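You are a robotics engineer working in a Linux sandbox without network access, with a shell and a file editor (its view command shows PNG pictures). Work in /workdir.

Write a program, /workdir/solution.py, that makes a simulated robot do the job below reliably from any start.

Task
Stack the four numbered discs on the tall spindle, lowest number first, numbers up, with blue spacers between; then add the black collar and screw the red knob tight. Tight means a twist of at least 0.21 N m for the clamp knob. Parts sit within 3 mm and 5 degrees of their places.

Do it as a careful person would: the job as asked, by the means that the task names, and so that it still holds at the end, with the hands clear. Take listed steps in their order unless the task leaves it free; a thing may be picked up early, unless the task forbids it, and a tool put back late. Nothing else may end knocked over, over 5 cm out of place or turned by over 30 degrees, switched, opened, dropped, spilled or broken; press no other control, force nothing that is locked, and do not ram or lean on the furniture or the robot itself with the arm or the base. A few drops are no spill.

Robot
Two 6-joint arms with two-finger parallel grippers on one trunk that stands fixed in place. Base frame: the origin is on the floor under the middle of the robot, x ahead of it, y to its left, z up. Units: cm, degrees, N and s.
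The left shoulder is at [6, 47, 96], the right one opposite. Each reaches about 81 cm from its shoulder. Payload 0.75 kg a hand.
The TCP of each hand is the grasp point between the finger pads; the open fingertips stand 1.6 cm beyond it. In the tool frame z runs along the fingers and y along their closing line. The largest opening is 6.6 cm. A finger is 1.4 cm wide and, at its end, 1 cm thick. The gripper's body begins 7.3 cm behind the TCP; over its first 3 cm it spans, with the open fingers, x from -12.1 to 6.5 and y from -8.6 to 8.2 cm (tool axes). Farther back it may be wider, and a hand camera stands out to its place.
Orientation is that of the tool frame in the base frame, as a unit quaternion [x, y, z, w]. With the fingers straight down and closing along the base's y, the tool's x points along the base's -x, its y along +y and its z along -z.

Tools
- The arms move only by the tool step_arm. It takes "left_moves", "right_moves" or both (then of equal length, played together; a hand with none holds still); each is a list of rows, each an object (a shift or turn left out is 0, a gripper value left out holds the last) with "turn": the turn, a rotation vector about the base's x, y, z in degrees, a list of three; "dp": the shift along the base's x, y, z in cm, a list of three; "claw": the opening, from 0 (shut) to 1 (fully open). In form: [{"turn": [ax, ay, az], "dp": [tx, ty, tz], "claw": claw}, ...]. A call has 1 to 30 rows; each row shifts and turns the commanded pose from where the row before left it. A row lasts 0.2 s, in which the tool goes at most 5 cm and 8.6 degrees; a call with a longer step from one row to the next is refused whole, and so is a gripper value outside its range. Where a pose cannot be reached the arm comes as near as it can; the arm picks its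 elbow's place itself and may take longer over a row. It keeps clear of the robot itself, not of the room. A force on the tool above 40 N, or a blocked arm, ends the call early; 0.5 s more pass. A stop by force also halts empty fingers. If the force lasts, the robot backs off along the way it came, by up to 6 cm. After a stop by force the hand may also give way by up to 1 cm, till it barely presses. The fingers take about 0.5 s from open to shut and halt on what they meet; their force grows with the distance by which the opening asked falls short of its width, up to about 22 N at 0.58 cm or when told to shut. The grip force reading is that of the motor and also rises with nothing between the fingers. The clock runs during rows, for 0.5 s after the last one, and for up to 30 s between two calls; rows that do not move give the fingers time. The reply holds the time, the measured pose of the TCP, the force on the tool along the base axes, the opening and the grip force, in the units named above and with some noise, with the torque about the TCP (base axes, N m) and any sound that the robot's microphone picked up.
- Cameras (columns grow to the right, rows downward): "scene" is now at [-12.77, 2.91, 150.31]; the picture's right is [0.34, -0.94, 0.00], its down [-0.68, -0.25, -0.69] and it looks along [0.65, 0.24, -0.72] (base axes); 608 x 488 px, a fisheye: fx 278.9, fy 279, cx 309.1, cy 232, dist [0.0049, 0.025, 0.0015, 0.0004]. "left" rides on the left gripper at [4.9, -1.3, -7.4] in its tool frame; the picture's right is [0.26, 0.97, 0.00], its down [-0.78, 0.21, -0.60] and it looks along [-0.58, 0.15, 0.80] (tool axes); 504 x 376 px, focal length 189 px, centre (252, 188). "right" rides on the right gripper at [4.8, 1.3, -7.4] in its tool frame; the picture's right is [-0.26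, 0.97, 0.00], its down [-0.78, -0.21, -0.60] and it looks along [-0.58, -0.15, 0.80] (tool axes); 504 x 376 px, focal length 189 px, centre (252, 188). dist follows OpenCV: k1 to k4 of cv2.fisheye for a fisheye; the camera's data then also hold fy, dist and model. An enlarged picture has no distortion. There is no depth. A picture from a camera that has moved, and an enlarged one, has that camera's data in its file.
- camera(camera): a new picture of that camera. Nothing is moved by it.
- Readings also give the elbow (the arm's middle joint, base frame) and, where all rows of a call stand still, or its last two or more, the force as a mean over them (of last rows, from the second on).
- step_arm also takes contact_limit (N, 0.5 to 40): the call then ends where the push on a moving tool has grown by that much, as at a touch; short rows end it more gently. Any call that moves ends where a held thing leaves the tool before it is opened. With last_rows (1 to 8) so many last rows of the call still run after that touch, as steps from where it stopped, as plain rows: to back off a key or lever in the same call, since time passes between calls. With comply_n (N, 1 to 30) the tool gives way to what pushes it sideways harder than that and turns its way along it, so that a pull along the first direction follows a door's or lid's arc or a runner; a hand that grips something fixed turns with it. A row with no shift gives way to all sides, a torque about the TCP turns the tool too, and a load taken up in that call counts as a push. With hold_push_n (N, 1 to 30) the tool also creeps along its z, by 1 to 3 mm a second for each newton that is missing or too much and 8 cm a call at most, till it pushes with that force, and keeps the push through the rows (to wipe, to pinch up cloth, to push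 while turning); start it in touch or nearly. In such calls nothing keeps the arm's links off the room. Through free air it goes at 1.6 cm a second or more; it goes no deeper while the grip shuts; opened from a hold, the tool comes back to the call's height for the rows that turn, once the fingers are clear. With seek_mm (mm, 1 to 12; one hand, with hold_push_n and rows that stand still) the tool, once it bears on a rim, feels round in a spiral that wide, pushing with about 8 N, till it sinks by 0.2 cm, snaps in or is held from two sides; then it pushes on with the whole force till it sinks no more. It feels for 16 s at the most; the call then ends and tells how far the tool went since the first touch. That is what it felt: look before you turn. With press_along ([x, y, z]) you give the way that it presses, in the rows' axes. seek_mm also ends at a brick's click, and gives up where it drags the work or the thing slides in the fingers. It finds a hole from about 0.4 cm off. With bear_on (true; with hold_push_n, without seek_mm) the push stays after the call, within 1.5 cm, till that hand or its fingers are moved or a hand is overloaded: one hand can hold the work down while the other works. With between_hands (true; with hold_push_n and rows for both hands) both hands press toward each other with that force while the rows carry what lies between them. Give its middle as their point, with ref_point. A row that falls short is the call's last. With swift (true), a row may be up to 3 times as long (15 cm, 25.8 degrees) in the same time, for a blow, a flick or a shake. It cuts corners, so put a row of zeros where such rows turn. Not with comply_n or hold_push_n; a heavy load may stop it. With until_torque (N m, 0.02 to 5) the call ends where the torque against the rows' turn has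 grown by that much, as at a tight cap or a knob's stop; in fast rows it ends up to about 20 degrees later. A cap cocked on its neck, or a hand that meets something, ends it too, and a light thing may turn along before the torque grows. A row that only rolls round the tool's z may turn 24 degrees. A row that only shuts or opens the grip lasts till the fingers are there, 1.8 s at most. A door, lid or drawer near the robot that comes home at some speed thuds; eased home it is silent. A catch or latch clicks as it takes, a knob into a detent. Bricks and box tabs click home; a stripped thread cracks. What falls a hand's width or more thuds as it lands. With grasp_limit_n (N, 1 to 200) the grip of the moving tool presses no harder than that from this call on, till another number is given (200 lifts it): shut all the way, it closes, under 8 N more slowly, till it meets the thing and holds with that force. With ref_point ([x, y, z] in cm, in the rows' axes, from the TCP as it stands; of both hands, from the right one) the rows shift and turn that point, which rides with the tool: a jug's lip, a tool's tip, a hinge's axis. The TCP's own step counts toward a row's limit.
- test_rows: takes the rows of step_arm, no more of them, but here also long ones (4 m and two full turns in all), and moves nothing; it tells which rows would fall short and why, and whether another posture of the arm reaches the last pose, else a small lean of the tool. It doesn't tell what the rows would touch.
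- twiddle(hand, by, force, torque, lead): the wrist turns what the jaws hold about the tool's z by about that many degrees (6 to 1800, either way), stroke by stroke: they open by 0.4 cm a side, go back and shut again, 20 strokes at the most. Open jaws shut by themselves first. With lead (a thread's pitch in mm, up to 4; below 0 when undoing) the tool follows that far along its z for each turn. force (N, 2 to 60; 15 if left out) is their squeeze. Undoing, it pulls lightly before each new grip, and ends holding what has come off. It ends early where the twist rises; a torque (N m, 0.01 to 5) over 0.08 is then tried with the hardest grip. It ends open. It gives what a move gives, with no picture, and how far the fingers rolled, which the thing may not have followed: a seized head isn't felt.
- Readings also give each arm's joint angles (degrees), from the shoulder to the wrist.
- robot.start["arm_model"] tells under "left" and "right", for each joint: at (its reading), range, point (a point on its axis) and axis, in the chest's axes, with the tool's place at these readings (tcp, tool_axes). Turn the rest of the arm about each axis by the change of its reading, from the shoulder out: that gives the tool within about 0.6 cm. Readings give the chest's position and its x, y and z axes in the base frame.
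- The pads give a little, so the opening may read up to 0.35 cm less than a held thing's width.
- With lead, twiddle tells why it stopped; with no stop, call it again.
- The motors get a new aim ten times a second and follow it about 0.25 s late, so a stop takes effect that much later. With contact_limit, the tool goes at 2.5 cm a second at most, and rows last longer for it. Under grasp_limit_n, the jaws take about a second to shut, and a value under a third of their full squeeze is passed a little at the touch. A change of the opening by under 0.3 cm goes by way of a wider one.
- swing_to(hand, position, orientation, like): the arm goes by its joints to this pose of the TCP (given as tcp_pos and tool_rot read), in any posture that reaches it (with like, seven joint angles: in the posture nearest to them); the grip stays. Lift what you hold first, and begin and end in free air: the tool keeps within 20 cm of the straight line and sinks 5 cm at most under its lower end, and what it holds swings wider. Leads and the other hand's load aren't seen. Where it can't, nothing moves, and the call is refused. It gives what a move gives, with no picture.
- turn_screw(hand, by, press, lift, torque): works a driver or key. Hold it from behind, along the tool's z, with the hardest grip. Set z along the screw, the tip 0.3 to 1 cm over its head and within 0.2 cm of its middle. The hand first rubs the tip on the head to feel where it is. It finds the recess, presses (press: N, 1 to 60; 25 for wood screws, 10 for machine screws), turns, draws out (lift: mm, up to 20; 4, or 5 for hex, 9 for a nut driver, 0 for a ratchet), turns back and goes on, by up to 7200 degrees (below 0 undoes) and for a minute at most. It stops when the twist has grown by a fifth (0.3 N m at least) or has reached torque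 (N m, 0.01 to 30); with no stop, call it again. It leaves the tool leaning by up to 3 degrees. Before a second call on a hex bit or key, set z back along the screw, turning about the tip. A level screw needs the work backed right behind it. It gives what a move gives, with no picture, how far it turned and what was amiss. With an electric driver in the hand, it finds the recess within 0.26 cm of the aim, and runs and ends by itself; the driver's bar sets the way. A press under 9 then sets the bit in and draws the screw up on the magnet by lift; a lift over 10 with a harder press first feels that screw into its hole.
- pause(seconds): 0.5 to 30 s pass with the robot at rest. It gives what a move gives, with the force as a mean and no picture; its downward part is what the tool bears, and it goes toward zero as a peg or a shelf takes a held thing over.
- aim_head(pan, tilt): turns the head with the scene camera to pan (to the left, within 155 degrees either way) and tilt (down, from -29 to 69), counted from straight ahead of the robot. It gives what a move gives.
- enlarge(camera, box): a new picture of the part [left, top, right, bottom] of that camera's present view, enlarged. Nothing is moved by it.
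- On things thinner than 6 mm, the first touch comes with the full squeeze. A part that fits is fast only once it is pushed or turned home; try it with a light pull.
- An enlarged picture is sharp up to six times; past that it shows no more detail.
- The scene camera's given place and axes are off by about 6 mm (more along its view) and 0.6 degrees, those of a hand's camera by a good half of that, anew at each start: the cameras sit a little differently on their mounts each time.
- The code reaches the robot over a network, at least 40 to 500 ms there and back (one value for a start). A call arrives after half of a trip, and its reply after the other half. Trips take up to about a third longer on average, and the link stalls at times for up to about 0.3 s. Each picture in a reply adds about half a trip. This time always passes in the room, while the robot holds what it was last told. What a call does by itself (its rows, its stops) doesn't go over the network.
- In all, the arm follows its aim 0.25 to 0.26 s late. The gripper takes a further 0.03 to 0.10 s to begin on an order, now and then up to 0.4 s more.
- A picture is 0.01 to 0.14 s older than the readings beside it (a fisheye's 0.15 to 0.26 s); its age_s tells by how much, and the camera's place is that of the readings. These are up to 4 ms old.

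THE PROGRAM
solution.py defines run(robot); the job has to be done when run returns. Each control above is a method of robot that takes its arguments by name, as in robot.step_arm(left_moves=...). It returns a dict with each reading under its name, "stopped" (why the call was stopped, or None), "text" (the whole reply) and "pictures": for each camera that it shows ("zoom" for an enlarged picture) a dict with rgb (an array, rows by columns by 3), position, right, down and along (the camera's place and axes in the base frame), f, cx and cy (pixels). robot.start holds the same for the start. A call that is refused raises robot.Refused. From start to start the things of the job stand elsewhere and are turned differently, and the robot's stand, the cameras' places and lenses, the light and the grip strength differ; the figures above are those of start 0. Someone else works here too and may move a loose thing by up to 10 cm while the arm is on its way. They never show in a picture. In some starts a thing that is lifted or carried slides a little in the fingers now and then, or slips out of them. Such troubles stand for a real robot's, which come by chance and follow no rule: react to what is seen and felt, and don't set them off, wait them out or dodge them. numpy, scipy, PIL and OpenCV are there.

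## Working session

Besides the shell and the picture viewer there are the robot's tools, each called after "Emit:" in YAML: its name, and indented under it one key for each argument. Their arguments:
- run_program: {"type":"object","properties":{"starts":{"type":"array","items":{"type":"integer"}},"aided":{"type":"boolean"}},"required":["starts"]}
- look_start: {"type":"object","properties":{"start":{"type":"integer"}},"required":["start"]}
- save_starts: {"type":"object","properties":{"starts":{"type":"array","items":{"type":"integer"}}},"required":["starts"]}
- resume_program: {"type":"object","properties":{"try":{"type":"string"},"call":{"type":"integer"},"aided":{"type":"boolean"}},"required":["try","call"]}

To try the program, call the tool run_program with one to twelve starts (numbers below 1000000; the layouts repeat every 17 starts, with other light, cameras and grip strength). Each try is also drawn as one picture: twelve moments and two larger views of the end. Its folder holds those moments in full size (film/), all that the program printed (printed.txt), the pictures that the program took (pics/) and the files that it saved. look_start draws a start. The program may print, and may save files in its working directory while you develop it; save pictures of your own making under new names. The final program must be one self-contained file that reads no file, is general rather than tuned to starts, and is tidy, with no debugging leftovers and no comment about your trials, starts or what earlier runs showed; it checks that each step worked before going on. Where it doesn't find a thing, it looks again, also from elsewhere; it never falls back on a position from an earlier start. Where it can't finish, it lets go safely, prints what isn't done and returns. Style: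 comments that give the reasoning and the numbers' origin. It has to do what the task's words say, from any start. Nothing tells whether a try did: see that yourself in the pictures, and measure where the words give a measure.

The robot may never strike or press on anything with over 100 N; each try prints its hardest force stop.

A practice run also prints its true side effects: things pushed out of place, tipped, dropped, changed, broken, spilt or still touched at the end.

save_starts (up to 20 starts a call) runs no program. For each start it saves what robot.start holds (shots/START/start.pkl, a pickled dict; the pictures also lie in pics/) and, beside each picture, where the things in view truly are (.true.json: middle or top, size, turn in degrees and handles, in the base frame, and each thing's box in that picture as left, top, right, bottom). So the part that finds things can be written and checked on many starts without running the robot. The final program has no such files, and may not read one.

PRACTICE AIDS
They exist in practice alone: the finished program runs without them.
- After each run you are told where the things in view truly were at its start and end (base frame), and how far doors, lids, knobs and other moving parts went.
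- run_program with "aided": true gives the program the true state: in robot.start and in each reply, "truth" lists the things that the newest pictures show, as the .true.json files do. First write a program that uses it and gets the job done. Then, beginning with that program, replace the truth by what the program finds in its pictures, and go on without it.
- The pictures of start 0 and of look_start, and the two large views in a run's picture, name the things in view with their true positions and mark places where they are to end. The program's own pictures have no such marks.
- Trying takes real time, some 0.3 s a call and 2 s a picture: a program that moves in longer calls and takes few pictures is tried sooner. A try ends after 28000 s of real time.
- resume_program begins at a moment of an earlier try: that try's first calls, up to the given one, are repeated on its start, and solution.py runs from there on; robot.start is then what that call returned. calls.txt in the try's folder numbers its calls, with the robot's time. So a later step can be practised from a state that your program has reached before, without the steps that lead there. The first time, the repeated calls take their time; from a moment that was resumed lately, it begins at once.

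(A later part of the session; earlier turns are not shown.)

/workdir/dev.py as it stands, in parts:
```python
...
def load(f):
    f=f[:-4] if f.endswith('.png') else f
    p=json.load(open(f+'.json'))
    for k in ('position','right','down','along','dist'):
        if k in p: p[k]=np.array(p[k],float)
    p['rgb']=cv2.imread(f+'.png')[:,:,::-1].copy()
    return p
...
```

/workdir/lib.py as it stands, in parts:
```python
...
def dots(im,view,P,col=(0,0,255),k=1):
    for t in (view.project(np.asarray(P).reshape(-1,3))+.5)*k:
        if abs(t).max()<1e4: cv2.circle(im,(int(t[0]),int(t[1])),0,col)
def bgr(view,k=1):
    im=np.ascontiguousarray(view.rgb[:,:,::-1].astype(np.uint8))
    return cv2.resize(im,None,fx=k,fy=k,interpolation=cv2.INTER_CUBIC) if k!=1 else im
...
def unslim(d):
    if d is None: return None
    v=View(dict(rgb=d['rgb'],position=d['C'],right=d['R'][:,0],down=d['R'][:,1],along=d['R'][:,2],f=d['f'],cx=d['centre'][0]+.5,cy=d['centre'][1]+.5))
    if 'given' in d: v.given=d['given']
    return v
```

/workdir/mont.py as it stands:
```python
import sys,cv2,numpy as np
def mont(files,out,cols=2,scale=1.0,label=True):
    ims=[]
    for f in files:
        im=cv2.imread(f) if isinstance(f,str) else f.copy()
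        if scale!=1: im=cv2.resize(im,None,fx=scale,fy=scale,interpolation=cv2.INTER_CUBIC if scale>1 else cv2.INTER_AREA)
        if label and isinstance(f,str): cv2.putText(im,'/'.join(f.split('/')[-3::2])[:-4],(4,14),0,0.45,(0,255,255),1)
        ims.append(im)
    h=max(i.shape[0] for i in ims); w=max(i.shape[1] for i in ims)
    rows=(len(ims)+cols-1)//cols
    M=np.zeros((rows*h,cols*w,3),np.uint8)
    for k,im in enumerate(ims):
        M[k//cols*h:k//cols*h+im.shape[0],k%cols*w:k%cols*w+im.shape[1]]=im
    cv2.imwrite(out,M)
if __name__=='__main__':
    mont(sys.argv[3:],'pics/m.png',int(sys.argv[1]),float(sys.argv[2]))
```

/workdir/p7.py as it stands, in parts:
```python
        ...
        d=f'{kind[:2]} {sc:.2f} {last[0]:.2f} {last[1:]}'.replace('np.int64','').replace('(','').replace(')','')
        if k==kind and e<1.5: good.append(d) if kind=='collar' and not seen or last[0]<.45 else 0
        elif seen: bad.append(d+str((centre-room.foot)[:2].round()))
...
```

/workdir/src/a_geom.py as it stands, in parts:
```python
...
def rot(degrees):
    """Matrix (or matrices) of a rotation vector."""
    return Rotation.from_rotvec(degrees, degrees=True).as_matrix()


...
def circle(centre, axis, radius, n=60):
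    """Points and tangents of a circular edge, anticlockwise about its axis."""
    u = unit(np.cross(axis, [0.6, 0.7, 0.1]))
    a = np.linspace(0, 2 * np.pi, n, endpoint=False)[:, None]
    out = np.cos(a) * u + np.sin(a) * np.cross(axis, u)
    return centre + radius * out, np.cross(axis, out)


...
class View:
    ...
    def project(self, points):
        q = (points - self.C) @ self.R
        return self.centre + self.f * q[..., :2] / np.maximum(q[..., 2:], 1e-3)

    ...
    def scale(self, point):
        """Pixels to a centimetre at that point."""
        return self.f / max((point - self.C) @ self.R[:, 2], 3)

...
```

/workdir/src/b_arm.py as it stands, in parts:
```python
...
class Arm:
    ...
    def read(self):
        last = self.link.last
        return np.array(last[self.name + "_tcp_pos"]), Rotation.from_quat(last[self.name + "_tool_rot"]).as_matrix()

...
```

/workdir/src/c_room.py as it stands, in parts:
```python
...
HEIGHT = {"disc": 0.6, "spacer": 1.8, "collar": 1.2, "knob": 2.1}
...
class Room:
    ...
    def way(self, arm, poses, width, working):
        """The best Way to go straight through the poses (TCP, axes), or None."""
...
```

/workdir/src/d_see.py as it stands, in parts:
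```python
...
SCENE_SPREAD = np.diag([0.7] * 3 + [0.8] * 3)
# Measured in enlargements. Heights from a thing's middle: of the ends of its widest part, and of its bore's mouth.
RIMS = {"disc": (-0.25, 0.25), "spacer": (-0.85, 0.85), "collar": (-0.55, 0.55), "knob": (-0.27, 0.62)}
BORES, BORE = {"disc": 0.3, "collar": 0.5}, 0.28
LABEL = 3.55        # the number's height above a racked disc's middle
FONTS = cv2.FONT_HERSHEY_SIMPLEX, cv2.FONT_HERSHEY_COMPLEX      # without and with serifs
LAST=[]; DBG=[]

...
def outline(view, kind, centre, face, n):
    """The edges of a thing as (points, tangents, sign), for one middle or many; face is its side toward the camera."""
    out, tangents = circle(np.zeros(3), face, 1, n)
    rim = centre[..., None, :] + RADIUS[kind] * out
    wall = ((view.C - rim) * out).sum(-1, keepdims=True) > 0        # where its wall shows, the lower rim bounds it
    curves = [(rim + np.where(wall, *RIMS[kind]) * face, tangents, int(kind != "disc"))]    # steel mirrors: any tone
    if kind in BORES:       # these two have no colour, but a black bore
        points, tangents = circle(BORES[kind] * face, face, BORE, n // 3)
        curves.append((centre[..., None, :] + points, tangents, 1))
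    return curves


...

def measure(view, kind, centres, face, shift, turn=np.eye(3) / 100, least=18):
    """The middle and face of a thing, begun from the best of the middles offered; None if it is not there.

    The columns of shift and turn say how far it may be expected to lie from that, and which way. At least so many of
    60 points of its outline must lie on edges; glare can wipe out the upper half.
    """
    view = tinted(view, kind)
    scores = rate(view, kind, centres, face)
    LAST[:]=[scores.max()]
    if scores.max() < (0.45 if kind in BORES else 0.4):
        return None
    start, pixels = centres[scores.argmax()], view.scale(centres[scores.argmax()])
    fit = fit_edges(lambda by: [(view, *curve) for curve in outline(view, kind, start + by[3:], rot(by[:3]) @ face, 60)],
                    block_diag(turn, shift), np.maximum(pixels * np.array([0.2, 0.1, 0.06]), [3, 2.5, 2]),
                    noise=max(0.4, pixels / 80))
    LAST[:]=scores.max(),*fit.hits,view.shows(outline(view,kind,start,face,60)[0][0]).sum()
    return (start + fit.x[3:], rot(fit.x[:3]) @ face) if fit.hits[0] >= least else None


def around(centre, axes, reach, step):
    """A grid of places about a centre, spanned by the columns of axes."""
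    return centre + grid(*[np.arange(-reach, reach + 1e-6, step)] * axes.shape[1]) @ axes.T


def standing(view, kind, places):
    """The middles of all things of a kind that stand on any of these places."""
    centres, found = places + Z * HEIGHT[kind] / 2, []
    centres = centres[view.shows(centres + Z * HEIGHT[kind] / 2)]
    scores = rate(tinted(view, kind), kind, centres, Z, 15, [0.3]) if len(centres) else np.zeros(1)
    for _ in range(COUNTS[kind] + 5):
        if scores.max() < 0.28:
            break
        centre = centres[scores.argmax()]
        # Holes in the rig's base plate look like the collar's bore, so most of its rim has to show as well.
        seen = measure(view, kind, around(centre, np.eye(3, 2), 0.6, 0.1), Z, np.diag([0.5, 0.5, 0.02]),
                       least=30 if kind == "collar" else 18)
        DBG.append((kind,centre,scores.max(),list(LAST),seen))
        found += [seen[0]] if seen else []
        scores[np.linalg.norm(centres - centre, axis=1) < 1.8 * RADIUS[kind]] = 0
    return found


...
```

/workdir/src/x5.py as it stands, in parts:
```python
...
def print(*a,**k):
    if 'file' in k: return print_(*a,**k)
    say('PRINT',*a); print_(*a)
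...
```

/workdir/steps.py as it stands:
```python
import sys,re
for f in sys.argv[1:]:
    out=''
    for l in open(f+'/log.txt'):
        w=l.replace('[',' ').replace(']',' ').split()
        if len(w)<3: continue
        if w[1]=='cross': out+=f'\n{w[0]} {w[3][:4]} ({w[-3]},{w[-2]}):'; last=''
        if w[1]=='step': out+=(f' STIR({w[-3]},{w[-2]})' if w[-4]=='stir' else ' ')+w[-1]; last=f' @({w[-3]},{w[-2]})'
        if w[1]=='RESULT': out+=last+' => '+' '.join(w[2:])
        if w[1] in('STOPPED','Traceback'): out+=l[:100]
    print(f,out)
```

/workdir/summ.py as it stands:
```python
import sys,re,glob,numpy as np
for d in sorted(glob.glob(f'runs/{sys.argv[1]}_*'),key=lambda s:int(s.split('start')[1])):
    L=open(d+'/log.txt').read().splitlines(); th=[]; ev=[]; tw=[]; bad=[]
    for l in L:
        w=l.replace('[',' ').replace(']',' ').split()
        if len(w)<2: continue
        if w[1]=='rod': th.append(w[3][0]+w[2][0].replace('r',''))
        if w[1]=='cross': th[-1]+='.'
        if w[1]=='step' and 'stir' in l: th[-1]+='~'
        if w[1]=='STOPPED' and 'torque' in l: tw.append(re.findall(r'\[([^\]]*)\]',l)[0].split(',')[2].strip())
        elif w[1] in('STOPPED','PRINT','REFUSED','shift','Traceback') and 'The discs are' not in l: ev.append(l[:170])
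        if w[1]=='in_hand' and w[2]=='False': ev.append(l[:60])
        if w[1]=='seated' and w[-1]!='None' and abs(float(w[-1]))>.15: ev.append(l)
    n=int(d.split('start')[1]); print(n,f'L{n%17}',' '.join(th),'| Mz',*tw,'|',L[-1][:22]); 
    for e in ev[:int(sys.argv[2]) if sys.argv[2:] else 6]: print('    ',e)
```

Emit:
run_program:
  starts: [60,61,62,63,64,65,66,67,68,71,72,73]
  aided: true

```text
start 60: the program ran to its end; ended at 913 s after 457 calls; force stops 0; side effects: none; picture: runs/023_start60/film.png
truly, at the start (base frame, cm): numbered disc middle [46.8, -1.7, 85.8], turned -90.0 degrees; spacer middle [35.3, -25.9, 80.9], turned -115.0 degrees; numbered disc middle [34.8, 11.8, 85.8], turned -90.0 degrees; spacer middle [35.8, -31.7, 80.9], turned -98.0 degrees; numbered disc middle [34.8, -1.7, 85.8], turned -90.0 degrees; spacer middle [33.6, -43.3, 80.9], turned -118.0 degrees; numbered disc middle [46.8, 11.8, 85.8], turned -90.0 degrees; clamp collar middle [51.0, -19.6, 80.6], turned 173.0 degrees; clamp knob middle [48.3, -11.7, 81.0], turned 18.0 degrees
truly, at the end (base frame, cm): numbered disc middle [37.8, -15.5, 85.8], turned -131.0 degrees; numbered disc middle [37.8, -15.6, 88.2], turned -125.0 degrees; numbered disc middle [37.8, -15.5, 90.6], turned -146.0 degrees; numbered disc middle [37.8, -15.5, 93.0], turned -97.0 degrees; clamp collar middle [37.9, -15.5, 93.9], turned -179.0 degrees; clamp knob middle [37.8, -15.5, 95.5], turned -36.0 degrees
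truly, parts that move: enter key slides from 0 (shut) to 1 (open) mm: -0 at the start, -0 to -0 on the way, -0 at the end
The discs are stacked and the knob is tight.

start 61: the program ran to its end; ended at 782 s after 500 calls; force stops 0; side effects: none; picture: runs/023_start61/film.png
truly, at the start (base frame, cm): numbered disc middle [46.8, 8.3, 85.8], turned -90.0 degrees; spacer middle [33.5, -14.5, 80.9], turned -90.0 degrees; numbered disc middle [34.8, 21.8, 85.8], turned -90.0 degrees; spacer middle [36.0, -22.5, 80.9], turned 60.0 degrees; numbered disc middle [34.8, 8.3, 85.8], turned -90.0 degrees; spacer middle [44.7, -35.4, 80.9], turned 133.0 degrees; numbered disc middle [46.8, 21.8, 85.8], turned -90.0 degrees; clamp collar middle [43.3, -14.5, 80.6], turned 94.0 degrees; clamp knob middle [41.0, 5.1, 81.0], turned -23.0 degrees
truly, at the end (base frame, cm): numbered disc middle [37.8, -5.5, 85.8], turned -88.0 degrees; spacer middle [37.8, -5.5, 87.0], turned -120.0 degrees; numbered disc middle [37.8, -5.6, 88.2], turned -97.0 degrees; spacer middle [37.8, -5.5, 89.4], turned 75.0 degrees; numbered disc middle [37.8, -5.6, 90.6], turned 172.0 degrees; spacer middle [37.8, -5.5, 91.8], turned 162.0 degrees; numbered disc middle [37.9, -5.5, 93.0], turned -55.0 degrees; clamp collar middle [37.8, -5.5, 93.9], turned 70.0 degrees; clamp knob middle [37.8, -5.5, 95.5], turned -59.0 degrees
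truly, parts that move: enter key slides from 0 (shut) to 1 (open) mm: -0 at the start, -0 to -0 on the way, -0 at the end
The discs are stacked and the knob is tight.

start 62: the program ran to its end; ended at 809 s after 444 calls; force stops 0; side effects: none; picture: runs/023_start62/film.png
truly, at the start (base frame, cm): numbered disc middle [41.8, -6.7, 85.8], turned -90.0 degrees; spacer middle [28.5, -29.5, 80.9], turned -90.0 degrees; numbered disc middle [29.8, 6.8, 85.8], turned -90.0 degrees; spacer middle [28.5, -35.7, 80.9], turned -90.0 degrees; numbered disc middle [29.8, -6.7, 85.8], turned -90.0 degrees; spacer middle [27.1, -46.8, 80.9], turned -175.0 degrees; numbered disc middle [41.8, 6.8, 85.8], turned -90.0 degrees; clamp collar middle [41.6, -41.4, 80.6], turned 54.0 degrees; clamp knob middle [25.0, -20.8, 81.0], turned 73.0 degrees
truly, at the end (base frame, cm): numbered disc middle [32.8, -20.5, 85.8], turned -136.0 degrees; numbered disc middle [32.9, -20.5, 88.2], turned -131.0 degrees; spacer middle [32.8, -20.5, 89.4], turned -75.0 degrees; numbered disc middle [32.8, -20.5, 90.6], turned -150.0 degrees; spacer middle [32.8, -20.6, 91.8], turned -132.0 degrees; numbered disc middle [32.8, -20.6, 93.0], turned -115.0 degrees; clamp collar middle [32.8, -20.5, 93.9], turned 83.0 degrees; clamp knob middle [32.8, -20.5, 95.5], turned 21.0 degrees
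truly, parts that move: enter key slides from 0 (shut) to 1 (open) mm: -0 at the start, -0 to -0 on the way, -0 at the end
The discs are stacked and the knob is tight.

start 63: the program ran to its end; ended at 708 s after 425 calls; force stops 0; side effects: none; picture: runs/023_start63/film.png
truly, at the start (base frame, cm): numbered disc middle [41.8, -6.7, 85.8], turned -90.0 degrees; spacer middle [28.5, -29.5, 80.9], turned -90.0 degrees; numbered disc middle [29.8, 6.8, 85.8], turned -90.0 degrees; spacer middle [28.5, -35.7, 80.9], turned -90.0 degrees; numbered disc middle [29.8, -6.7, 85.8], turned -90.0 degrees; spacer middle [26.7, -43.5, 80.9], turned -91.0 degrees; numbered disc middle [41.8, 6.8, 85.8], turned -90.0 degrees; clamp collar middle [44.9, -36.5, 80.6], turned -24.0 degrees; clamp knob middle [36.5, -46.0, 81.0], turned -125.0 degrees
truly, at the end (base frame, cm): numbered disc middle [32.8, -20.6, 85.8], turned -167.0 degrees; numbered disc middle [32.8, -20.6, 88.2], turned -148.0 degrees; spacer middle [32.8, -20.6, 89.4], turned -76.0 degrees; numbered disc middle [32.8, -20.5, 90.6], turned -164.0 degrees; spacer middle [32.9, -20.5, 91.8], turned -62.0 degrees; numbered disc middle [32.8, -20.5, 93.0], turned -119.0 degrees; clamp collar middle [32.8, -20.5, 93.9], turned 6.0 degrees; clamp knob middle [32.8, -20.5, 95.5], turned -139.0 degrees
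truly, parts that move: enter key slides from 0 (shut) to 1 (open) mm: -0 at the start, -0 to -0 on the way, -0 at the end
The discs are stacked and the knob is tight.

start 64: the program ran to its end; ended at 312 s after 214 calls; force stops 0; side effects: none; picture: runs/023_start64/film.png
truly, at the start (base frame, cm): numbered disc middle [56.8, 3.3, 85.8], turned -90.0 degrees; spacer middle [43.5, -19.5, 80.9], turned -90.0 degrees; numbered disc middle [44.8, 16.8, 85.8], turned -90.0 degrees; spacer middle [43.5, -25.7, 80.9], turned -90.0 degrees; numbered disc middle [44.8, 3.3, 85.8], turned -90.0 degrees; spacer middle [45.4, -33.8, 80.9], turned 146.0 degrees; numbered disc middle [56.8, 16.8, 85.8], turned -90.0 degrees; clamp collar middle [53.7, -19.1, 80.6], turned -74.0 degrees; clamp knob middle [52.6, -35.6, 81.0], turned -35.0 degrees
truly, at the end (base frame, cm): numbered disc middle [47.8, -10.5, 85.8], turned -123.0 degrees; spacer middle [47.8, -10.5, 87.0], turned -119.0 degrees; numbered disc middle [47.8, -10.5, 88.2], turned -68.0 degrees; spacer middle [47.8, -10.5, 89.4], turned 150.0 degrees; numbered disc middle [44.8, 3.6, 85.8], turned -90.0 degrees; spacer middle [45.4, -33.8, 80.9], turned 146.0 degrees; numbered disc middle [56.8, 16.8, 85.8], turned -90.0 degrees; clamp collar middle [53.7, -19.1, 80.6], turned -74.0 degrees; clamp knob middle [52.6, -35.6, 81.0], turned -35.0 degrees
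truly, parts that move: enter key slides from 0 (shut) to 1 (open) mm: -0 at the start, -0 to -0 on the way, -0 at the end
the right arm stopped in row 8 (right hand): the held thing left the tool; the commanded pose is now the measured one; trying again
the disc 23 is lost; trying again
the disc 23 is lost; trying again
the disc 23 is lost; trying again
Not done: the disc 23 is lost. On the spindle: disc 21, spacer, disc 22, spacer.

start 65: the program ran to its end; ended at 920 s after 504 calls; force stops 0; side effects: none; picture: runs/023_start65/film.png
truly, at the start (base frame, cm): numbered disc middle [41.8, 8.3, 85.8], turned -90.0 degrees; spacer middle [28.7, -15.6, 80.9], turned -92.0 degrees; numbered disc middle [29.8, 21.8, 85.8], turned -90.0 degrees; spacer middle [28.5, -20.7, 80.9], turned -90.0 degrees; numbered disc middle [29.8, 8.3, 85.8], turned -90.0 degrees; spacer middle [28.4, -34.1, 80.9], turned 133.0 degrees; numbered disc middle [41.8, 21.8, 85.8], turned -90.0 degrees; clamp collar middle [36.1, -30.7, 80.6], turned 117.0 degrees; clamp knob middle [40.7, -6.8, 81.0], turned 32.0 degrees
truly, at the end (base frame, cm): numbered disc middle [32.9, -5.6, 85.8], turned -92.0 degrees; numbered disc middle [32.8, -5.6, 88.2], turned -40.0 degrees; spacer middle [32.8, -5.6, 89.4], turned -91.0 degrees; numbered disc middle [32.8, -5.6, 90.6], turned -119.0 degrees; spacer middle [32.8, -5.5, 91.8], turned 162.0 degrees; numbered disc middle [32.8, -5.6, 93.0], turned -40.0 degrees; clamp collar middle [32.8, -5.5, 93.9], turned 146.0 degrees; clamp knob middle [32.8, -5.5, 95.5], turned -7.0 degrees
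truly, parts that move: green button slides from 0 (shut) to 4 (open) mm: -0 at the start, -0 to -0 on the way, -0 at the end; red button slides from 0 (shut) to 4 (open) mm: -0 at the start, -0 to -0 on the way, -0 at the end; enter key slides from 0 (shut) to 1 (open) mm: -0 at the start, -0 to -0 on the way, -0 at the end
The discs are stacked and the knob is tight.

start 66: the program ran to its end; ended at 640 s after 394 calls; force stops 0; side effects: none; picture: runs/023_start66/film.png
truly, at the start (base frame, cm): numbered disc middle [46.8, 3.3, 85.8], turned -90.0 degrees; spacer middle [33.5, -19.5, 80.9], turned -90.0 degrees; numbered disc middle [34.8, 16.8, 85.8], turned -90.0 degrees; spacer middle [33.5, -25.7, 80.9], turned -90.0 degrees; numbered disc middle [34.8, 3.3, 85.8], turned -90.0 degrees; spacer middle [31.4, -41.4, 80.9], turned -88.0 degrees; numbered disc middle [46.8, 16.8, 85.8], turned -90.0 degrees; clamp collar middle [57.4, -9.3, 80.6], turned -77.0 degrees; clamp knob middle [43.0, 1.0, 81.0], turned 62.0 degrees
truly, at the end (base frame, cm): numbered disc middle [37.9, -10.6, 85.8], turned -91.0 degrees; numbered disc middle [37.8, -10.6, 88.2], turned -38.0 degrees; numbered disc middle [37.8, -10.5, 90.6], turned -117.0 degrees; numbered disc middle [37.9, -10.5, 93.0], turned -38.0 degrees; clamp collar middle [57.4, -9.3, 80.6], turned -77.0 degrees; clamp knob middle [43.0, 1.0, 81.0], turned 62.0 degrees
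truly, parts that move: enter key slides from 0 (shut) to 1 (open) mm: -0 at the start, -0 to -0 on the way, -0 at the end; laptop lid turns from 0 (shut) to 130 (open) degrees: 106 at the start, 106 to 106 on the way, 106 at the end
the collar is no longer where it was seen; trying again
the collar is no longer where it was seen; trying again
the collar is no longer where it was seen; trying again
the collar is no longer where it was seen; trying again
Not done: the collar is no longer where it was seen. On the spindle: disc 21, spacer, disc 22, spacer, disc 23, spacer, disc 24.

start 67: the program ran to its end; ended at 768 s after 468 calls; force stops 0; side effects: none; picture: runs/023_start67/film.png
truly, at the start (base frame, cm): numbered disc middle [46.8, -1.7, 85.8], turned -90.0 degrees; spacer middle [33.5, -24.5, 80.9], turned -90.0 degrees; numbered disc middle [34.8, 11.8, 85.8], turned -90.0 degrees; spacer middle [33.3, -35.0, 80.9], turned 96.0 degrees; numbered disc middle [34.8, -1.7, 85.8], turned -90.0 degrees; spacer middle [34.6, -46.9, 80.9], turned 105.0 degrees; numbered disc middle [46.8, 11.8, 85.8], turned -90.0 degrees; clamp collar middle [40.3, 1.3, 80.6], turned 135.0 degrees; clamp knob middle [43.6, -39.4, 81.0], turned 85.0 degrees
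truly, at the end (base frame, cm): numbered disc middle [37.8, -15.6, 85.8], turned -133.0 degrees; numbered disc middle [37.8, -15.6, 88.2], turned -126.0 degrees; spacer middle [37.7, -15.5, 89.4], turned 132.0 degrees; numbered disc middle [37.8, -15.6, 90.6], turned -149.0 degrees; spacer middle [37.8, -15.5, 91.8], turned 150.0 degrees; numbered disc middle [37.7, -15.5, 93.0], turned -95.0 degrees; clamp collar middle [37.8, -15.5, 93.9], turned 118.0 degrees; clamp knob middle [37.8, -15.5, 95.5], turned 70.0 degrees
truly, parts that move: enter key slides from 0 (shut) to 1 (open) mm: -0 at the start, -0 to -0 on the way, -0 at the end
the spacer is no longer where it was seen; trying again
something holds the right hand back; trying again
The discs are stacked and the knob is tight.

start 68: the program ran to its end; ended at 911 s after 576 calls; force stops 0; side effects: none; picture: runs/023_start68/film.png
truly, at the start (base frame, cm): numbered disc middle [51.8, 13.3, 85.8], turned -90.0 degrees; spacer middle [49.9, -6.2, 80.9], turned -114.0 degrees; numbered disc middle [39.8, 26.8, 85.8], turned -90.0 degrees; spacer middle [50.5, -12.6, 80.9], turned 120.0 degrees; numbered disc middle [39.8, 13.3, 85.8], turned -90.0 degrees; spacer middle [40.4, -24.7, 80.9], turned 47.0 degrees; numbered disc middle [51.8, 26.8, 85.8], turned -90.0 degrees; clamp knob middle [50.2, -23.0, 81.0], turned 146.0 degrees
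truly, at the end (base frame, cm): numbered disc middle [42.8, -0.6, 85.8], turned -89.0 degrees; spacer middle [42.8, -0.6, 87.0], turned -144.0 degrees; numbered disc middle [42.8, -0.6, 88.2], turned -69.0 degrees; spacer middle [42.8, -0.5, 89.4], turned 75.0 degrees; numbered disc middle [42.8, -0.5, 90.6], turned -53.0 degrees; spacer middle [42.8, -0.5, 91.8], turned -118.0 degrees; numbered disc middle [42.8, -0.6, 93.0], turned -54.0 degrees; clamp collar middle [42.8, -0.4, 93.9], turned -84.0 degrees; clamp knob middle [42.8, -0.5, 95.6], turned -72.0 degrees
truly, parts that move: red button slides from 0 (shut) to 4 (open) mm: -0 at the start, -0 to -0 on the way, -0 at the end; enter key slides from 0 (shut) to 1 (open) mm: -0 at the start, -0 to -0 on the way, -0 at the end
something holds the left hand back; trying again
something holds the right hand back; trying again
Not done: the right arm cannot reach that far. On the spindle: disc 21, spacer, disc 22, spacer, disc 23, spacer, disc 24, collar, knob.

start 71: the program ran to its end; ended at 350 s after 243 calls; force stops 0; side effects: none; picture: runs/023_start71/film.png
truly, at the start (base frame, cm): numbered disc middle [51.8, -1.7, 85.8], turned -90.0 degrees; spacer middle [38.5, -24.5, 80.9], turned -90.0 degrees; numbered disc middle [39.8, 11.8, 85.8], turned -90.0 degrees; spacer middle [37.4, -34.6, 80.9], turned -178.0 degrees; numbered disc middle [39.8, -1.7, 85.8], turned -90.0 degrees; spacer middle [37.3, -45.3, 80.9], turned -31.0 degrees; numbered disc middle [51.8, 11.8, 85.8], turned -90.0 degrees; clamp collar middle [53.4, -29.3, 80.6], turned 59.0 degrees; clamp knob middle [37.7, -12.7, 81.0], turned 172.0 degrees
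truly, at the end (base frame, cm): numbered disc middle [42.7, -15.5, 85.8], turned 101.0 degrees; numbered disc middle [42.7, -15.5, 88.2], turned -97.0 degrees; spacer middle [42.8, -15.5, 89.4], turned -159.0 degrees; numbered disc middle [39.8, -1.5, 85.7], turned -90.0 degrees; spacer middle [37.3, -45.3, 80.9], turned -31.0 degrees; numbered disc middle [51.8, 11.8, 85.8], turned -90.0 degrees; clamp collar middle [53.4, -29.3, 80.6], turned 59.0 degrees; clamp knob middle [45.5, -30.3, 81.0], turned 35.0 degrees
truly, parts that move: enter key slides from 0 (shut) to 1 (open) mm: -0 at the start, -0 to -0 on the way, -0 at the end
the right arm stopped (right hand): the held thing left the tool; the commanded pose is now the measured one; trying again
the disc 23 is lost; trying again
the disc 23 is lost; trying again
the disc 23 is lost; trying again
Not done: the disc 23 is lost. On the spindle: disc 21, spacer, disc 22, spacer.

start 72: the program ran to its end; ended at 851 s after 468 calls; force stops 0; side effects: none; picture: runs/023_start72/film.png
truly, at the start (base frame, cm): numbered disc middle [51.8, -6.7, 85.8], turned -90.0 degrees; spacer middle [38.6, -31.0, 80.9], turned -90.0 degrees; numbered disc middle [39.8, 6.8, 85.8], turned -90.0 degrees; spacer middle [38.5, -35.7, 80.9], turned -90.0 degrees; numbered disc middle [39.8, -6.7, 85.8], turned -90.0 degrees; spacer middle [38.5, -41.9, 80.9], turned -90.0 degrees; numbered disc middle [51.8, 6.8, 85.8], turned -90.0 degrees; clamp collar middle [49.6, -18.0, 80.6], turned 120.0 degrees; clamp knob middle [45.3, -33.1, 81.0], turned 26.0 degrees
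truly, at the end (base frame, cm): numbered disc middle [42.8, -20.5, 85.8], turned -125.0 degrees; numbered disc middle [42.8, -20.6, 88.2], turned -124.0 degrees; spacer middle [42.8, -20.5, 89.4], turned -76.0 degrees; numbered disc middle [42.8, -20.6, 90.6], turned 153.0 degrees; spacer middle [42.8, -20.5, 91.8], turned -61.0 degrees; numbered disc middle [42.9, -20.5, 93.0], turned -96.0 degrees; clamp collar middle [42.8, -20.5, 93.9], turned 119.0 degrees; clamp knob middle [42.8, -20.5, 95.5], turned -79.0 degrees
truly, parts that move: enter key slides from 0 (shut) to 1 (open) mm: -0 at the start, -0 to -0 on the way, -0 at the end
The discs are stacked and the knob is tight.

start 73: the program ran to its end; ended at 917 s after 468 calls; force stops 0; side effects: none; picture: runs/023_start73/film.png
truly, at the start (base frame, cm): numbered disc middle [56.8, -1.7, 85.8], turned -90.0 degrees; spacer middle [43.5, -24.5, 80.9], turned -90.0 degrees; numbered disc middle [44.8, 11.8, 85.8], turned -90.0 degrees; spacer middle [43.5, -30.7, 80.9], turned -90.0 degrees; numbered disc middle [44.8, -1.7, 85.8], turned -90.0 degrees; spacer middle [43.5, -36.9, 80.9], turned -90.0 degrees; numbered disc middle [56.8, 11.8, 85.8], turned -90.0 degrees; clamp collar middle [60.4, -25.2, 80.6], turned -88.0 degrees; clamp knob middle [58.7, -33.4, 81.0], turned 175.0 degrees
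truly, at the end (base frame, cm): numbered disc middle [47.8, -15.6, 85.8], turned -139.0 degrees; spacer middle [47.8, -15.6, 87.0], turned -105.0 degrees; numbered disc middle [47.8, -15.6, 88.2], turned -55.0 degrees; spacer middle [47.8, -15.6, 89.4], turned -76.0 degrees; numbered disc middle [47.8, -15.5, 90.6], turned -154.0 degrees; spacer middle [47.8, -15.5, 91.8], turned -61.0 degrees; numbered disc middle [47.8, -15.5, 93.0], turned -105.0 degrees; clamp collar middle [47.8, -15.5, 93.9], turned -75.0 degrees; clamp knob middle [47.8, -15.5, 95.5], turned 127.0 degrees
truly, parts that move: enter key slides from 0 (shut) to 1 (open) mm: -0 at the start, -0 to -0 on the way, -0 at the end
The discs are stacked and the knob is tight.
```

```bash
cd /workdir && python3 summ.py 023
```

```text
60 L9 d. s. d.~ s. d.~ s. d. c. k. | Mz -0.22 -0.27 -0.35 | 913/457 cpu 106.190324
61 L10 d. s.~ d. s. d. s.~~ d. c. kl.~~~~. | Mz -0.14 -0.25 -0.39 | 782/500 cpu 95.6969075
     200/135 REFUSED swing_to it found no way there; nothing moved
     200/136 REFUSED swing_to it found no way there; nothing moved
     200/137 REFUSED swing_to it found no way there; nothing moved
     200/138 REFUSED swing_to it found no way there; nothing moved
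     200/139 REFUSED swing_to it found no way there; nothing moved
     200/140 REFUSED swing_to it found no way there; nothing moved
62 L11 d. s. d. s. d. s. d. c. k. | Mz -0.3 -0.32 -0.3 | 809/444 cpu 104.314005
     90/50 shift right knob 0 1.611 [ 34.5  -35.5   81.05]
63 L12 d. s.~ d. s. d. s. d. c. k. | Mz -0.19 -0.26 -0.31 | 708/425 cpu 104.296473
64 L13 d. s. d.~ s.~ | Mz | 311/214 cpu 66.6111644
     308/208 STOPPED step_arm stopped in row 8 (right hand): the held thing left the tool; the commanded pose is now the ([-0.3, 0.16, 0.07], [8.9, 9.4, 4.3])
     309/209 PRINT the right arm stopped in row 8 (right hand): the held thing left the tool; the commanded pose is now the measured one; trying again
     311/211 PRINT the disc 23 is lost; trying again
     311/212 PRINT the disc 23 is lost; trying again
     311/213 PRINT the disc 23 is lost; trying again
     311/214 PRINT Not done: the disc 23 is lost. On the spindle: disc 21, spacer, disc 22, spacer.
65 L14 d.~ s.~ d.~ s. d. s.~ d. c. k. | Mz -0.22 -0.25 | 920/504 cpu 95.9695052
66 L15 d. s. d. s. d.~ s. d. | Mz | 640/394 cpu 152.108160
     508/320 PRINT the collar is no longer where it was seen; trying again
     540/338 PRINT the collar is no longer where it was seen; trying again
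     572/356 PRINT the collar is no longer where it was seen; trying again
     605/374 PRINT the collar is no longer where it was seen; trying again
     636/392 PRINT Not done: the collar is no longer where it was seen. On the spindle: disc 21, spacer, disc 22, spacer, disc 23, spacer, disc 24.
67 L16 d. s.~ d. s. d. s. d. c. k. | Mz -0.23 -0.31 -0.26 | 768/468 cpu 106.817787
     239/160 PRINT the spacer is no longer where it was seen; trying again
     379/268 PRINT something holds the right hand back; trying again
     454/327 in_hand False [0.15 0.   1.4 ] [ 0.26  0.   -0.97] 4
68 L0 d.~ s. d.~~ s.~~~ d. s.~~ d. cl.~ k.~ | Mz | 911/576 cpu 120.397078
     505/344 PRINT something holds the left hand back; trying again
     530/364 in_hand False [-0.13 -0.    1.34] [ 0.27 -0.   -0.96
     908/575 PRINT something holds the right hand back; trying again
     908/575 PRINT Not done: the right arm cannot reach that far. On the spindle: disc 21, spacer, disc 22, spacer, disc 23, spacer, disc 24, collar, knob.
71 L3 d. s. d. s. d | Mz | 349/243 cpu 79.1125072
     82/51 shift right knob 30 0.97 [ 45.25 -31.    81.05]
     138/80 REFUSED swing_to it found no way there; nothing moved
     138/81 REFUSED swing_to it found no way there; nothing moved
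     138/82 REFUSED swing_to it found no way there; nothing moved
     138/83 REFUSED swing_to it found no way there; nothing moved
     138/84 REFUSED swing_to it found no way there; nothing moved
72 L4 d. s. d. s. d. s. d. c. k. | Mz -0.15 -0.35 -0.4 | 851/468 cpu 106.912676
     92/51 shift right collar 0 0.822 [ 48.25 -42.5   80.6 ]
73 L5 d. s. d. s. d. s.~ d. c. k. | Mz -0.23 -0.37 -0.39 | 917/468 cpu 96.1064365
```

```bash
cd /workdir && cat >> lib.py <<'E'
def meas(d):
    out=[]
    for call,jpg,v,kind,centres,face,shift,turn,r,t in pickle.load(open(d+'/meas.pkl','rb')):
        view=unslim(dict(v,rgb=cv2.imdecode(jpg,1))); out.append(dict(call=call,view=view,kind=kind,centres=centres.astype(float),face=face,shift=shift,turn=turn,r=r,t=t,run=d))
    return out
def crop(m,r=None,size=240,half=4):
    v=m['view']; c=m['centres'].mean(0); im=bgr(v)
    if r: 
        for P,_,_ in outline(v,m['kind'],r[0],r[1],90): dots(im,v,P,(0,255,0))
    h=int(v.scale(c)*half); im=cv2.resize(cv2.getRectSubPix(im,(2*h,2*h),tuple(v.project(c))),(size,size),interpolation=cv2.INTER_AREA)
    return cv2.putText(im,f"{m['run'].split('start')[1]}/{m['call']} {'ok' if r else 'NO'}",(3,12),0,.45,(0,255,255))
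E
cat > p9.py <<'E'
exec(open('lib.py').read())
ims=[]
for n in (66,67,68,60,61,63,65,73):
    M=[m for m in meas(f'runs/023_start{n}') if m['kind']=='collar' and hasattr(m['view'],'given')]
    for m in (M[:1]+M[-1:] if n not in(66,) else M[:2]):
        r=measure(m['view'],m['kind'],m['centres'],m['face'],m['shift'],m['turn']); print(n,m['call'],np.array(LAST)); ims.append(crop(m,r,290,3.3))
mont(ims,'pics/m.png',4)
E
python3 p9.py
```

```text
66 320 [0.36]
66 338 [0.33]
67 313 [ 0.74 54.   18.   60.  ]
67 327 [0.45]
68 337 [ 0.55 58.   14.   60.  ]
68 364 [0.44]
60 294 [ 0.81 44.   18.   60.  ]
60 308 [ 0.78 46.   17.   60.  ]
61 334 [ 0.6 35.  16.  60. ]
61 345 [ 0.61 26.    7.   60.  ]
63 283 [ 0.85 52.   19.   60.  ]
63 296 [ 0.8 52.  20.  60. ]
65 321 [ 0.73 41.   20.   60.  ]
65 335 [ 0.89 52.   18.   60.  ]
73 311 [ 0.72 59.   18.   60.  ]
73 321 [ 0.6 28.   5.  60. ]
```

View /workdir/pics/m.png

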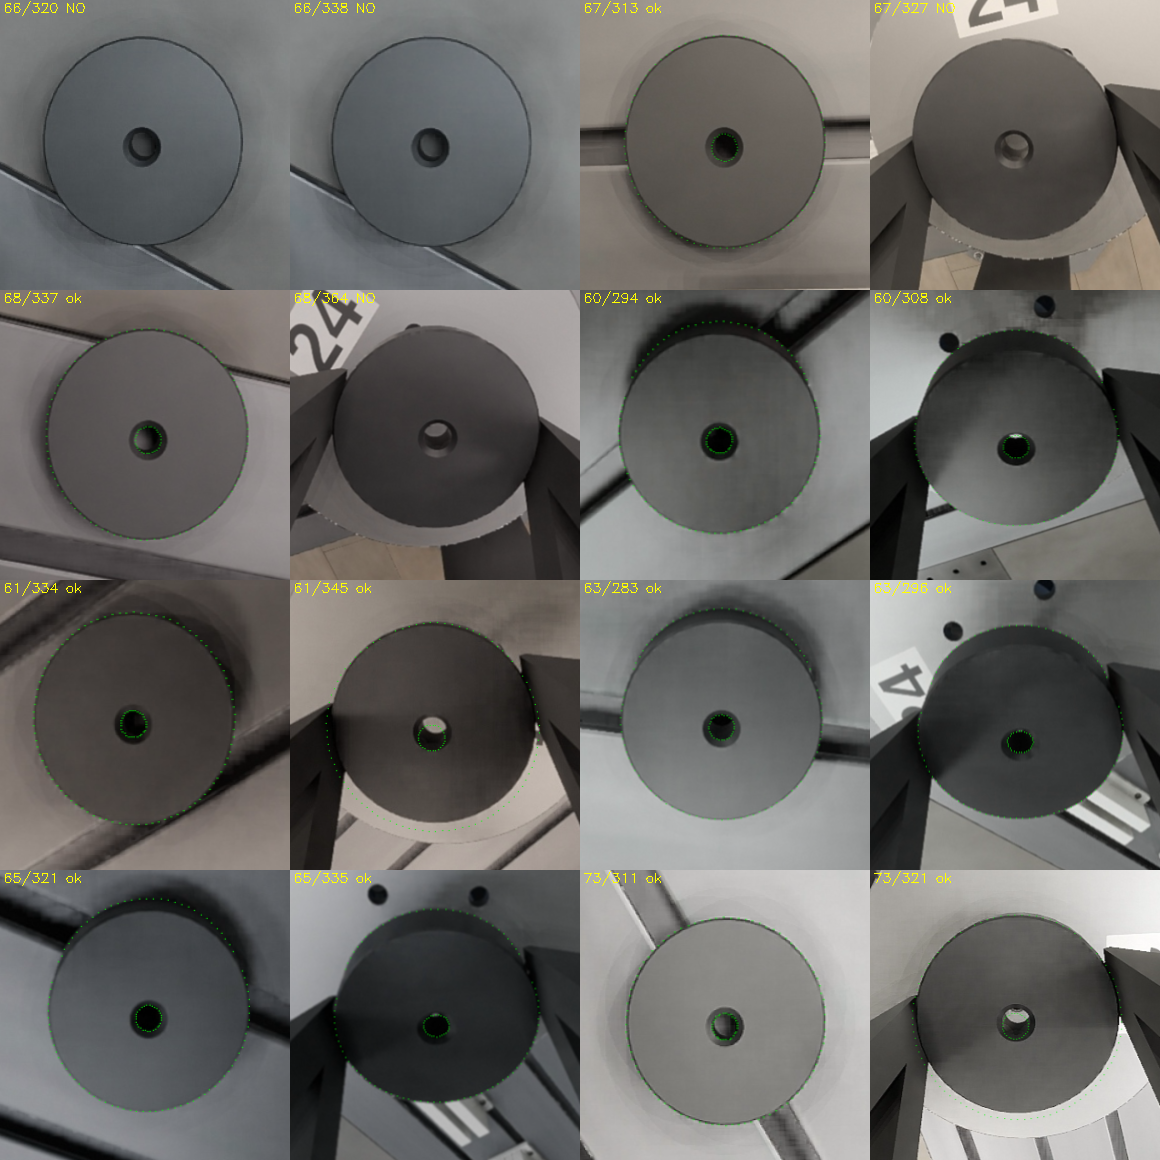

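```bash
cd /workdir && python3 - <<'E'
s=open('src/d_see.py').read()
s=s.replace('''# Measured in enlargements. Heights from a thing's middle: of the ends of its widest part, and of its bore's mouth.''','''# Measured in enlargements: heights of the ends of a thing's widest part, from its middle; radius of its bore's mouth.''')
s=s.replace('BORES, BORE = {"disc": 0.3, "collar": 0.5}, 0.28','BORES = {"disc": 0.28, "collar": 0.41}')
s=s.replace("circle(BORES[kind] * face, face, BORE, n // 3)","circle(HEIGHT[kind] / 2 * face, face, BORES[kind], n // 3)")
s=s.replace("if scores.max() < (0.45 if kind in BORES else 0.4):","if scores.max() < THR:")
s=s.replace("LAST=[]; DBG=[]","LAST=[]; DBG=[]; THR=0.25")
open('src/d_see.py','w').write(s)
E
cat > p10.py <<'E'
exec(open('lib.py').read())
import re
rows=collections.defaultdict(list); ims=[]
for d in sorted(glob.glob('runs/023_*')+glob.glob('runs/019_*')):
    M=meas(d); off=np.median([m['r'][0]-m['t']['centre'] for m in M if m['r'] and m['t']],0)
    for m in M:
        if sys.argv[1:] and m['kind'] not in sys.argv[1:]: continue
        r=measure(m['view'],m['kind'],m['centres'],m['face'],m['shift'],m['turn']); c=m['centres'].mean(0)
        where='hand' if hasattr(m['view'],'given') else 'scene'; where+='-table' if c[2]<83 else '-stack' if m['shift'][0,0]==.04 else '-held'
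        there=m['t'] is not None and np.linalg.norm(m['t']['centre']+off-c)<1.2
        e=np.abs(r[0]-m['t']['centre']-off).max() if r and there else np.nan
        rows[m['kind'],where,bool(there)].append((LAST[0],LAST[1] if LAST[1:] else 0,e,r is not None))
        if there!=(r is not None) or e>.25: ims.append(crop(m,r,200))
for k in sorted(rows):
    a=np.array(rows[k],float); f=(lambda x:np.sort(x)[:3]) if k[2] else (lambda x:np.sort(x)[-3:])
    print(k,len(a),'acc',int(a[:,3].sum()),'score',f(a[:,0]),'hits',f(a[:,1]),'err',np.sort(a[:,2][np.isfinite(a[:,2])])[-3:])
if ims: mont(ims[:18],'pics/m.png',6)
print(len(ims))
E
python3 p10.py
```

```text
('collar', 'hand-held', True) 13 acc 13 score [0.46 0.58 0.65] hits [47. 47. 48.] err [0.12 0.12 0.14]
('collar', 'hand-table', True) 46 acc 46 score [0.54 0.63 0.64] hits [35. 35. 38.] err [0.1  0.13 0.13]
('collar', 'scene-stack', False) 18 acc 0 score [0.22 0.22 0.23] hits [0. 0. 0.] err []
('collar', 'scene-stack', True) 12 acc 12 score [0.48 0.49 0.54] hits [46. 47. 48.] err [0.12 0.16 0.17]
('disc', 'scene-held', True) 60 acc 60 score [0.83 0.84 0.84] hits [39. 41. 42.] err [0.18 0.19 0.21]
('disc', 'scene-stack', False) 8 acc 0 score [0.37 0.38 0.38] hits [3. 3. 4.] err []
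('disc', 'scene-stack', True) 56 acc 56 score [0.6  0.65 0.68] hits [44. 44. 46.] err [0.18 0.19 0.22]
('knob', 'hand-held', True) 17 acc 17 score [0.83 0.86 0.87] hits [44. 44. 44.] err [0.11 0.15 0.15]
('knob', 'hand-table', True) 42 acc 42 score [0.91 0.91 0.93] hits [31. 34. 35.] err [0.12 0.13 0.14]
('knob', 'scene-stack', False) 12 acc 0 score [0.01 0.01 0.01] hits [0. 0. 0.] err []
('knob', 'scene-stack', True) 12 acc 12 score [0.75 0.79 0.82] hits [34. 34. 37.] err [0.1  0.12 0.14]
('spacer', 'hand-held', True) 57 acc 57 score [0.73 0.74 0.77] hits [45. 47. 47.] err [0.14 0.16 0.18]
('spacer', 'hand-table', False) 1 acc 0 score [0.02] hits [0.] err []
('spacer', 'hand-table', True) 130 acc 130 score [0.55 0.57 0.64] hits [36. 36. 36.] err [0.13 0.14 0.14]
('spacer', 'scene-stack', False) 44 acc 0 score [0.02 0.03 0.04] hits [0. 0. 0.] err []
('spacer', 'scene-stack', True) 43 acc 43 score [0.62 0.63 0.64] hits [37. 38. 40.] err [0.17 0.19 0.2 ]
0
```

```bash
cd /workdir && python3 - <<'E'
s=open('src/d_see.py').read()
s=s.replace("turn=np.eye(3) / 100, least=18):","turn=np.eye(3) / 100):")
s=s.replace(''' and which way. At least so many of
    60 points of its outline must lie on edges; glare can wipe out the upper half.
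''',''' and which way.
''')
s=s.replace("if scores.max() < THR:","if scores.max() < (0.33 if kind in BORES else 0.4):").replace("; THR=0.25","")
s=s.replace('''    return (start + fit.x[3:], rot(fit.x[:3]) @ face) if fit.hits[0] >= least else None''','''    # Glare can wipe out half of the 60 points; but holes in the rig's base plate pass for the collar with 20 of them.
    return (start + fit.x[3:], rot(fit.x[:3]) @ face) if fit.hits[0] >= (28 if kind == "collar" else 18) else None''')
s=s.replace('''        # Holes in the rig's base plate look like the collar's bore, so most of its rim has to show as well.
        seen = measure(view, kind, around(centre, np.eye(3, 2), 0.6, 0.1), Z, np.diag([0.5, 0.5, 0.02]),
                       least=30 if kind == "collar" else 18)
''','''        seen = measure(view, kind, around(centre, np.eye(3, 2), 0.6, 0.1), Z, np.diag([0.5, 0.5, 0.02]))
''')
open('src/d_see.py','w').write(s)
E
sed -i 's/ and not seen or last\[0\]<.45 else/ and not seen or kind=="collar" else/' p7.py; python3 p7.py | cut -c1-220
for n in 64 71; do grep -v -e step -e REFUSED runs/023_start$n/log.txt | grep -B5 -A1 "left the tool" | head -9| cut -c1-200; grep -B3 -A1 -i "left the" runs/023_start$n/calls.txt | cut -c1-150; done; grep -B4 "holds the" runs/023_start67/log.txt runs/023_start68/log.txt | cut -c17-200; grep -A40 " stroke " runs/023_start68/log.txt | cut -c1-170
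```

```text
17 [] BAD [] 35 ['collar'] 5.3
18 ['co 0.81 0.81 [50, 9, 60]', 'co 0.59 0.59 [29, 12, 36]'] BAD [] 32 [] 6.2
19 [] BAD [] 29 ['collar'] 5.8
20 ['co 0.78 0.80 [38, 7, 45]', 'co 0.83 0.84 [52, 7, 60]', 'co 0.83 0.85 [50, 10, 60]'] BAD [] 24 [] 8.4
21 ['co 0.90 0.92 [48, 9, 60]', 'co 0.90 0.91 [49, 13, 60]'] BAD [] 35 [] 8.7
22 ['co 0.95 0.93 [58, 7, 60]', 'co 0.92 0.93 [56, 13, 60]', 'co 0.91 0.93 [56, 12, 60]'] BAD [] 26 [] 8.9
23 [] BAD [] 29 ['collar'] 8.8
7 ['co 0.83 0.78 [32, 0, 42]', 'co 0.81 0.77 [35, 10, 43]'] BAD [] 34 [] 7.1
25 ['co 0.70 0.70 [41, 11, 49]', 'co 0.67 0.71 [40, 13, 49]', 'co 0.66 0.70 [39, 14, 50]'] BAD [] 26 [] 8.8
26 [] BAD [] 34 ['collar'] 7.4
30 ['co 0.92 0.90 [54, 7, 60]', 'co 0.91 0.89 [54, 3, 60]', 'co 0.92 0.90 [54, 8, 60]'] BAD [] 30 [] 8.2
32 ['co 0.82 0.79 [49, 8, 60]', 'co 0.81 0.79 [51, 7, 60]'] BAD [] 28 ['knob'] 7.6
288/196   measure spacer [ 0.67 44.   60.  ] [ 49.3  -10.88  89.34] vs guess [ 0.05  0.12 -0.04] err [ 1.5  -0.38 -0.06]
288/196 seated None spacer -0.065
288/199 survey spacer[ 46.89 -34.2 ] knob[ 54.19 -36.  ] collar[ 55.23 -19.52]
288/199 plan right disc 23 (np.float64(2.2025857765562815), array([ 44.6 ,  48.11,  35.83,  20.36,  80.25, -42.  ]))
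305/207 closed right disc 23 0.56 [-0.12  0.    4.22]
309/209 PRINT the right arm stopped in row 8 (right hand): the held thing left the tool; the commanded pose is now the measured one; trying again
311/211   measure disc [0.36] None vs guess None err None
324/224 seated None spacer -0.091
324/227 survey spacer[ 37.29 -45.67] collar[ 53.4  -29.73] knob[ 45.49 -30.76]
324/227 plan right disc 23 (np.float64(4.976776757736322), array([ 48.45,  38.17,  50.04,  11.24,  85.47, -38.69]))
341/235 closed right disc 23 0.58 [-0.19  0.    4.41]
344/236 rod right disc 23 (np.float64(2.5656743044122585), array([ 18.19,  11.84, 136.15, -44.26, -66.57, 115.72]))
346/237 STOPPED swing_to stopped (right hand): the held thing left the tool; the commanded pose is now the measured
346/238 PRINT the right arm stopped (right hand): the held thing left the tool; the commanded pose is now the measured one; trying again
349/240   measure disc [0.23] None vs guess None err None
/log.txt-364/258   measure spacer [ 0.74 53.   60.  ] [ 36.58 -15.92  91.68] vs guess [ 0.08  0.08 -0.1 ] err [-1.22 -0.42 -0.12]
/log.txt-364/258 seated None spacer -0.121
/log.txt-364/261 survey knob[ 42.43 -39.95] collar[39.01  0.8 ]
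/log.txt-364/261 plan right disc 24 (np.float64(3.846903042260796), array([ 43.7 ,  50.61,  46.86,  49.68,  51.17, -69.52]))
/log.txt:379/268 PRINT something holds the right hand back; trying again

/log.txt-489/334 survey knob[ 49.51 -22.96] collar[57.79 14.58]
/log.txt-489/334 plan left collar 15 2.699 [  33.46   46.59   51.52   -3.82   69.83 -144.32]
/log.txt-498/337   measure collar [ 0.55 58.   14.   60.  ] [57.72 14.52 80.71] vs guess [-0.05 -0.04  0.11] err [-0.78  0.02  0.11]
/log.txt-500/339   measure collar [ 0.54 60.   15.   60.  ] [57.73 14.52 80.75] vs guess [0.03 0.02 0.04] err [-0.77  0.02  0.15]
/log.txt:505/344 PRINT something holds the left hand back; trying again

/log.txt-886/563 closed right knob 3.05 [ 0.17 -0.    0.91]
/log.txt-891/565 twist right knob 0.15 False 84.477 0.1
/log.txt-897/568 closed right knob 3.09 [ 0.08 -0.    0.92]
/log.txt-902/570 twist right knob 0.15 False 84.298 0.0
/log.txt:908/575 PRINT something holds the right hand back; trying again
588/412 stroke right knob 16 [ 48.19  45.5   38.85  10.08  84.65 -42.15] [ 55.25  45.28  39.27 -10.17  84.3   42.78]
597/418 closed right knob 3.07 [ 0.18 -0.    1.2 ]
603/420 twist right knob 0.15 False 84.973 0.0
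611/426 closed right knob 3.04 [ 0.07 -0.    0.87]
617/428 twist right knob 0.15 False 84.769 0.1
622/430 closed right knob 3.03 [-0.01 -0.    0.85]
628/432 twist right knob 0.15 False 84.691 0.1
636/438 closed right knob 3.1 [-0.03 -0.    0.75]
643/440 twist right knob 0.15 False 84.79 0.1
649/443 closed right knob 3.05 [-0.01 -0.    0.87]
654/445 twist right knob 0.15 False 84.837 0.0
660/448 closed right knob 3.02 [ 0.06 -0.    0.92]
665/450 twist right knob 0.15 False 84.484 0.1
673/456 closed right knob 3.02 [-0.02 -0.    0.88]
679/458 twist right knob 0.15 False 84.713 0.0
685/461 closed right knob 3.07 [-0.01 -0.    0.88]
690/463 twist right knob 0.15 False 84.82 0.1
698/469 closed right knob 3.07 [ 0.07 -0.    0.87]
705/471 twist right knob 0.15 False 84.82 0.1
713/477 closed right knob 3.06 [ 0.08 -0.    1.03]
718/479 twist right knob 0.15 False 84.7 0.1
726/485 closed right knob 3.06 [-0.06 -0.    0.73]
732/487 twist right knob 0.15 False 84.059 0.0
739/492 closed right knob 3.08 [-0.02 -0.    0.77]
746/494 twist right knob 0.15 False 84.162 0.1
754/499 closed right knob 3.04 [ 0.07 -0.    0.93]
760/501 twist right knob 0.15 False 84.853 0.0
769/507 closed right knob 3.06 [ 0.02 -0.    0.98]
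774/509 twist right knob 0.15 False 84.738 0.0
782/515 closed right knob 3.06 [ 0.11 -0.    0.98]
788/517 twist right knob 0.15 False 84.701 0.0
796/523 closed right knob 3.11 [ 0.01 -0.    1.05]
802/525 twist right knob 0.15 False 84.772 0.1
808/528 closed right knob 3.03 [ 0.08 -0.    0.96]
815/530 twist right knob 0.15 False 84.427 0.1
823/535 closed right knob 3.06 [ 0.1  -0.    0.95]
829/537 twist right knob 0.15 False 84.21 0.0
837/543 closed right knob 3.04 [ 0.09 -0.    1.23]
842/545 twist right knob 0.15 False 84.915 0.0
848/548 closed right knob 3.1 [ 0.06 -0.    0.96]
855/550 twist right knob 0.15 False 85.026 0.0
```

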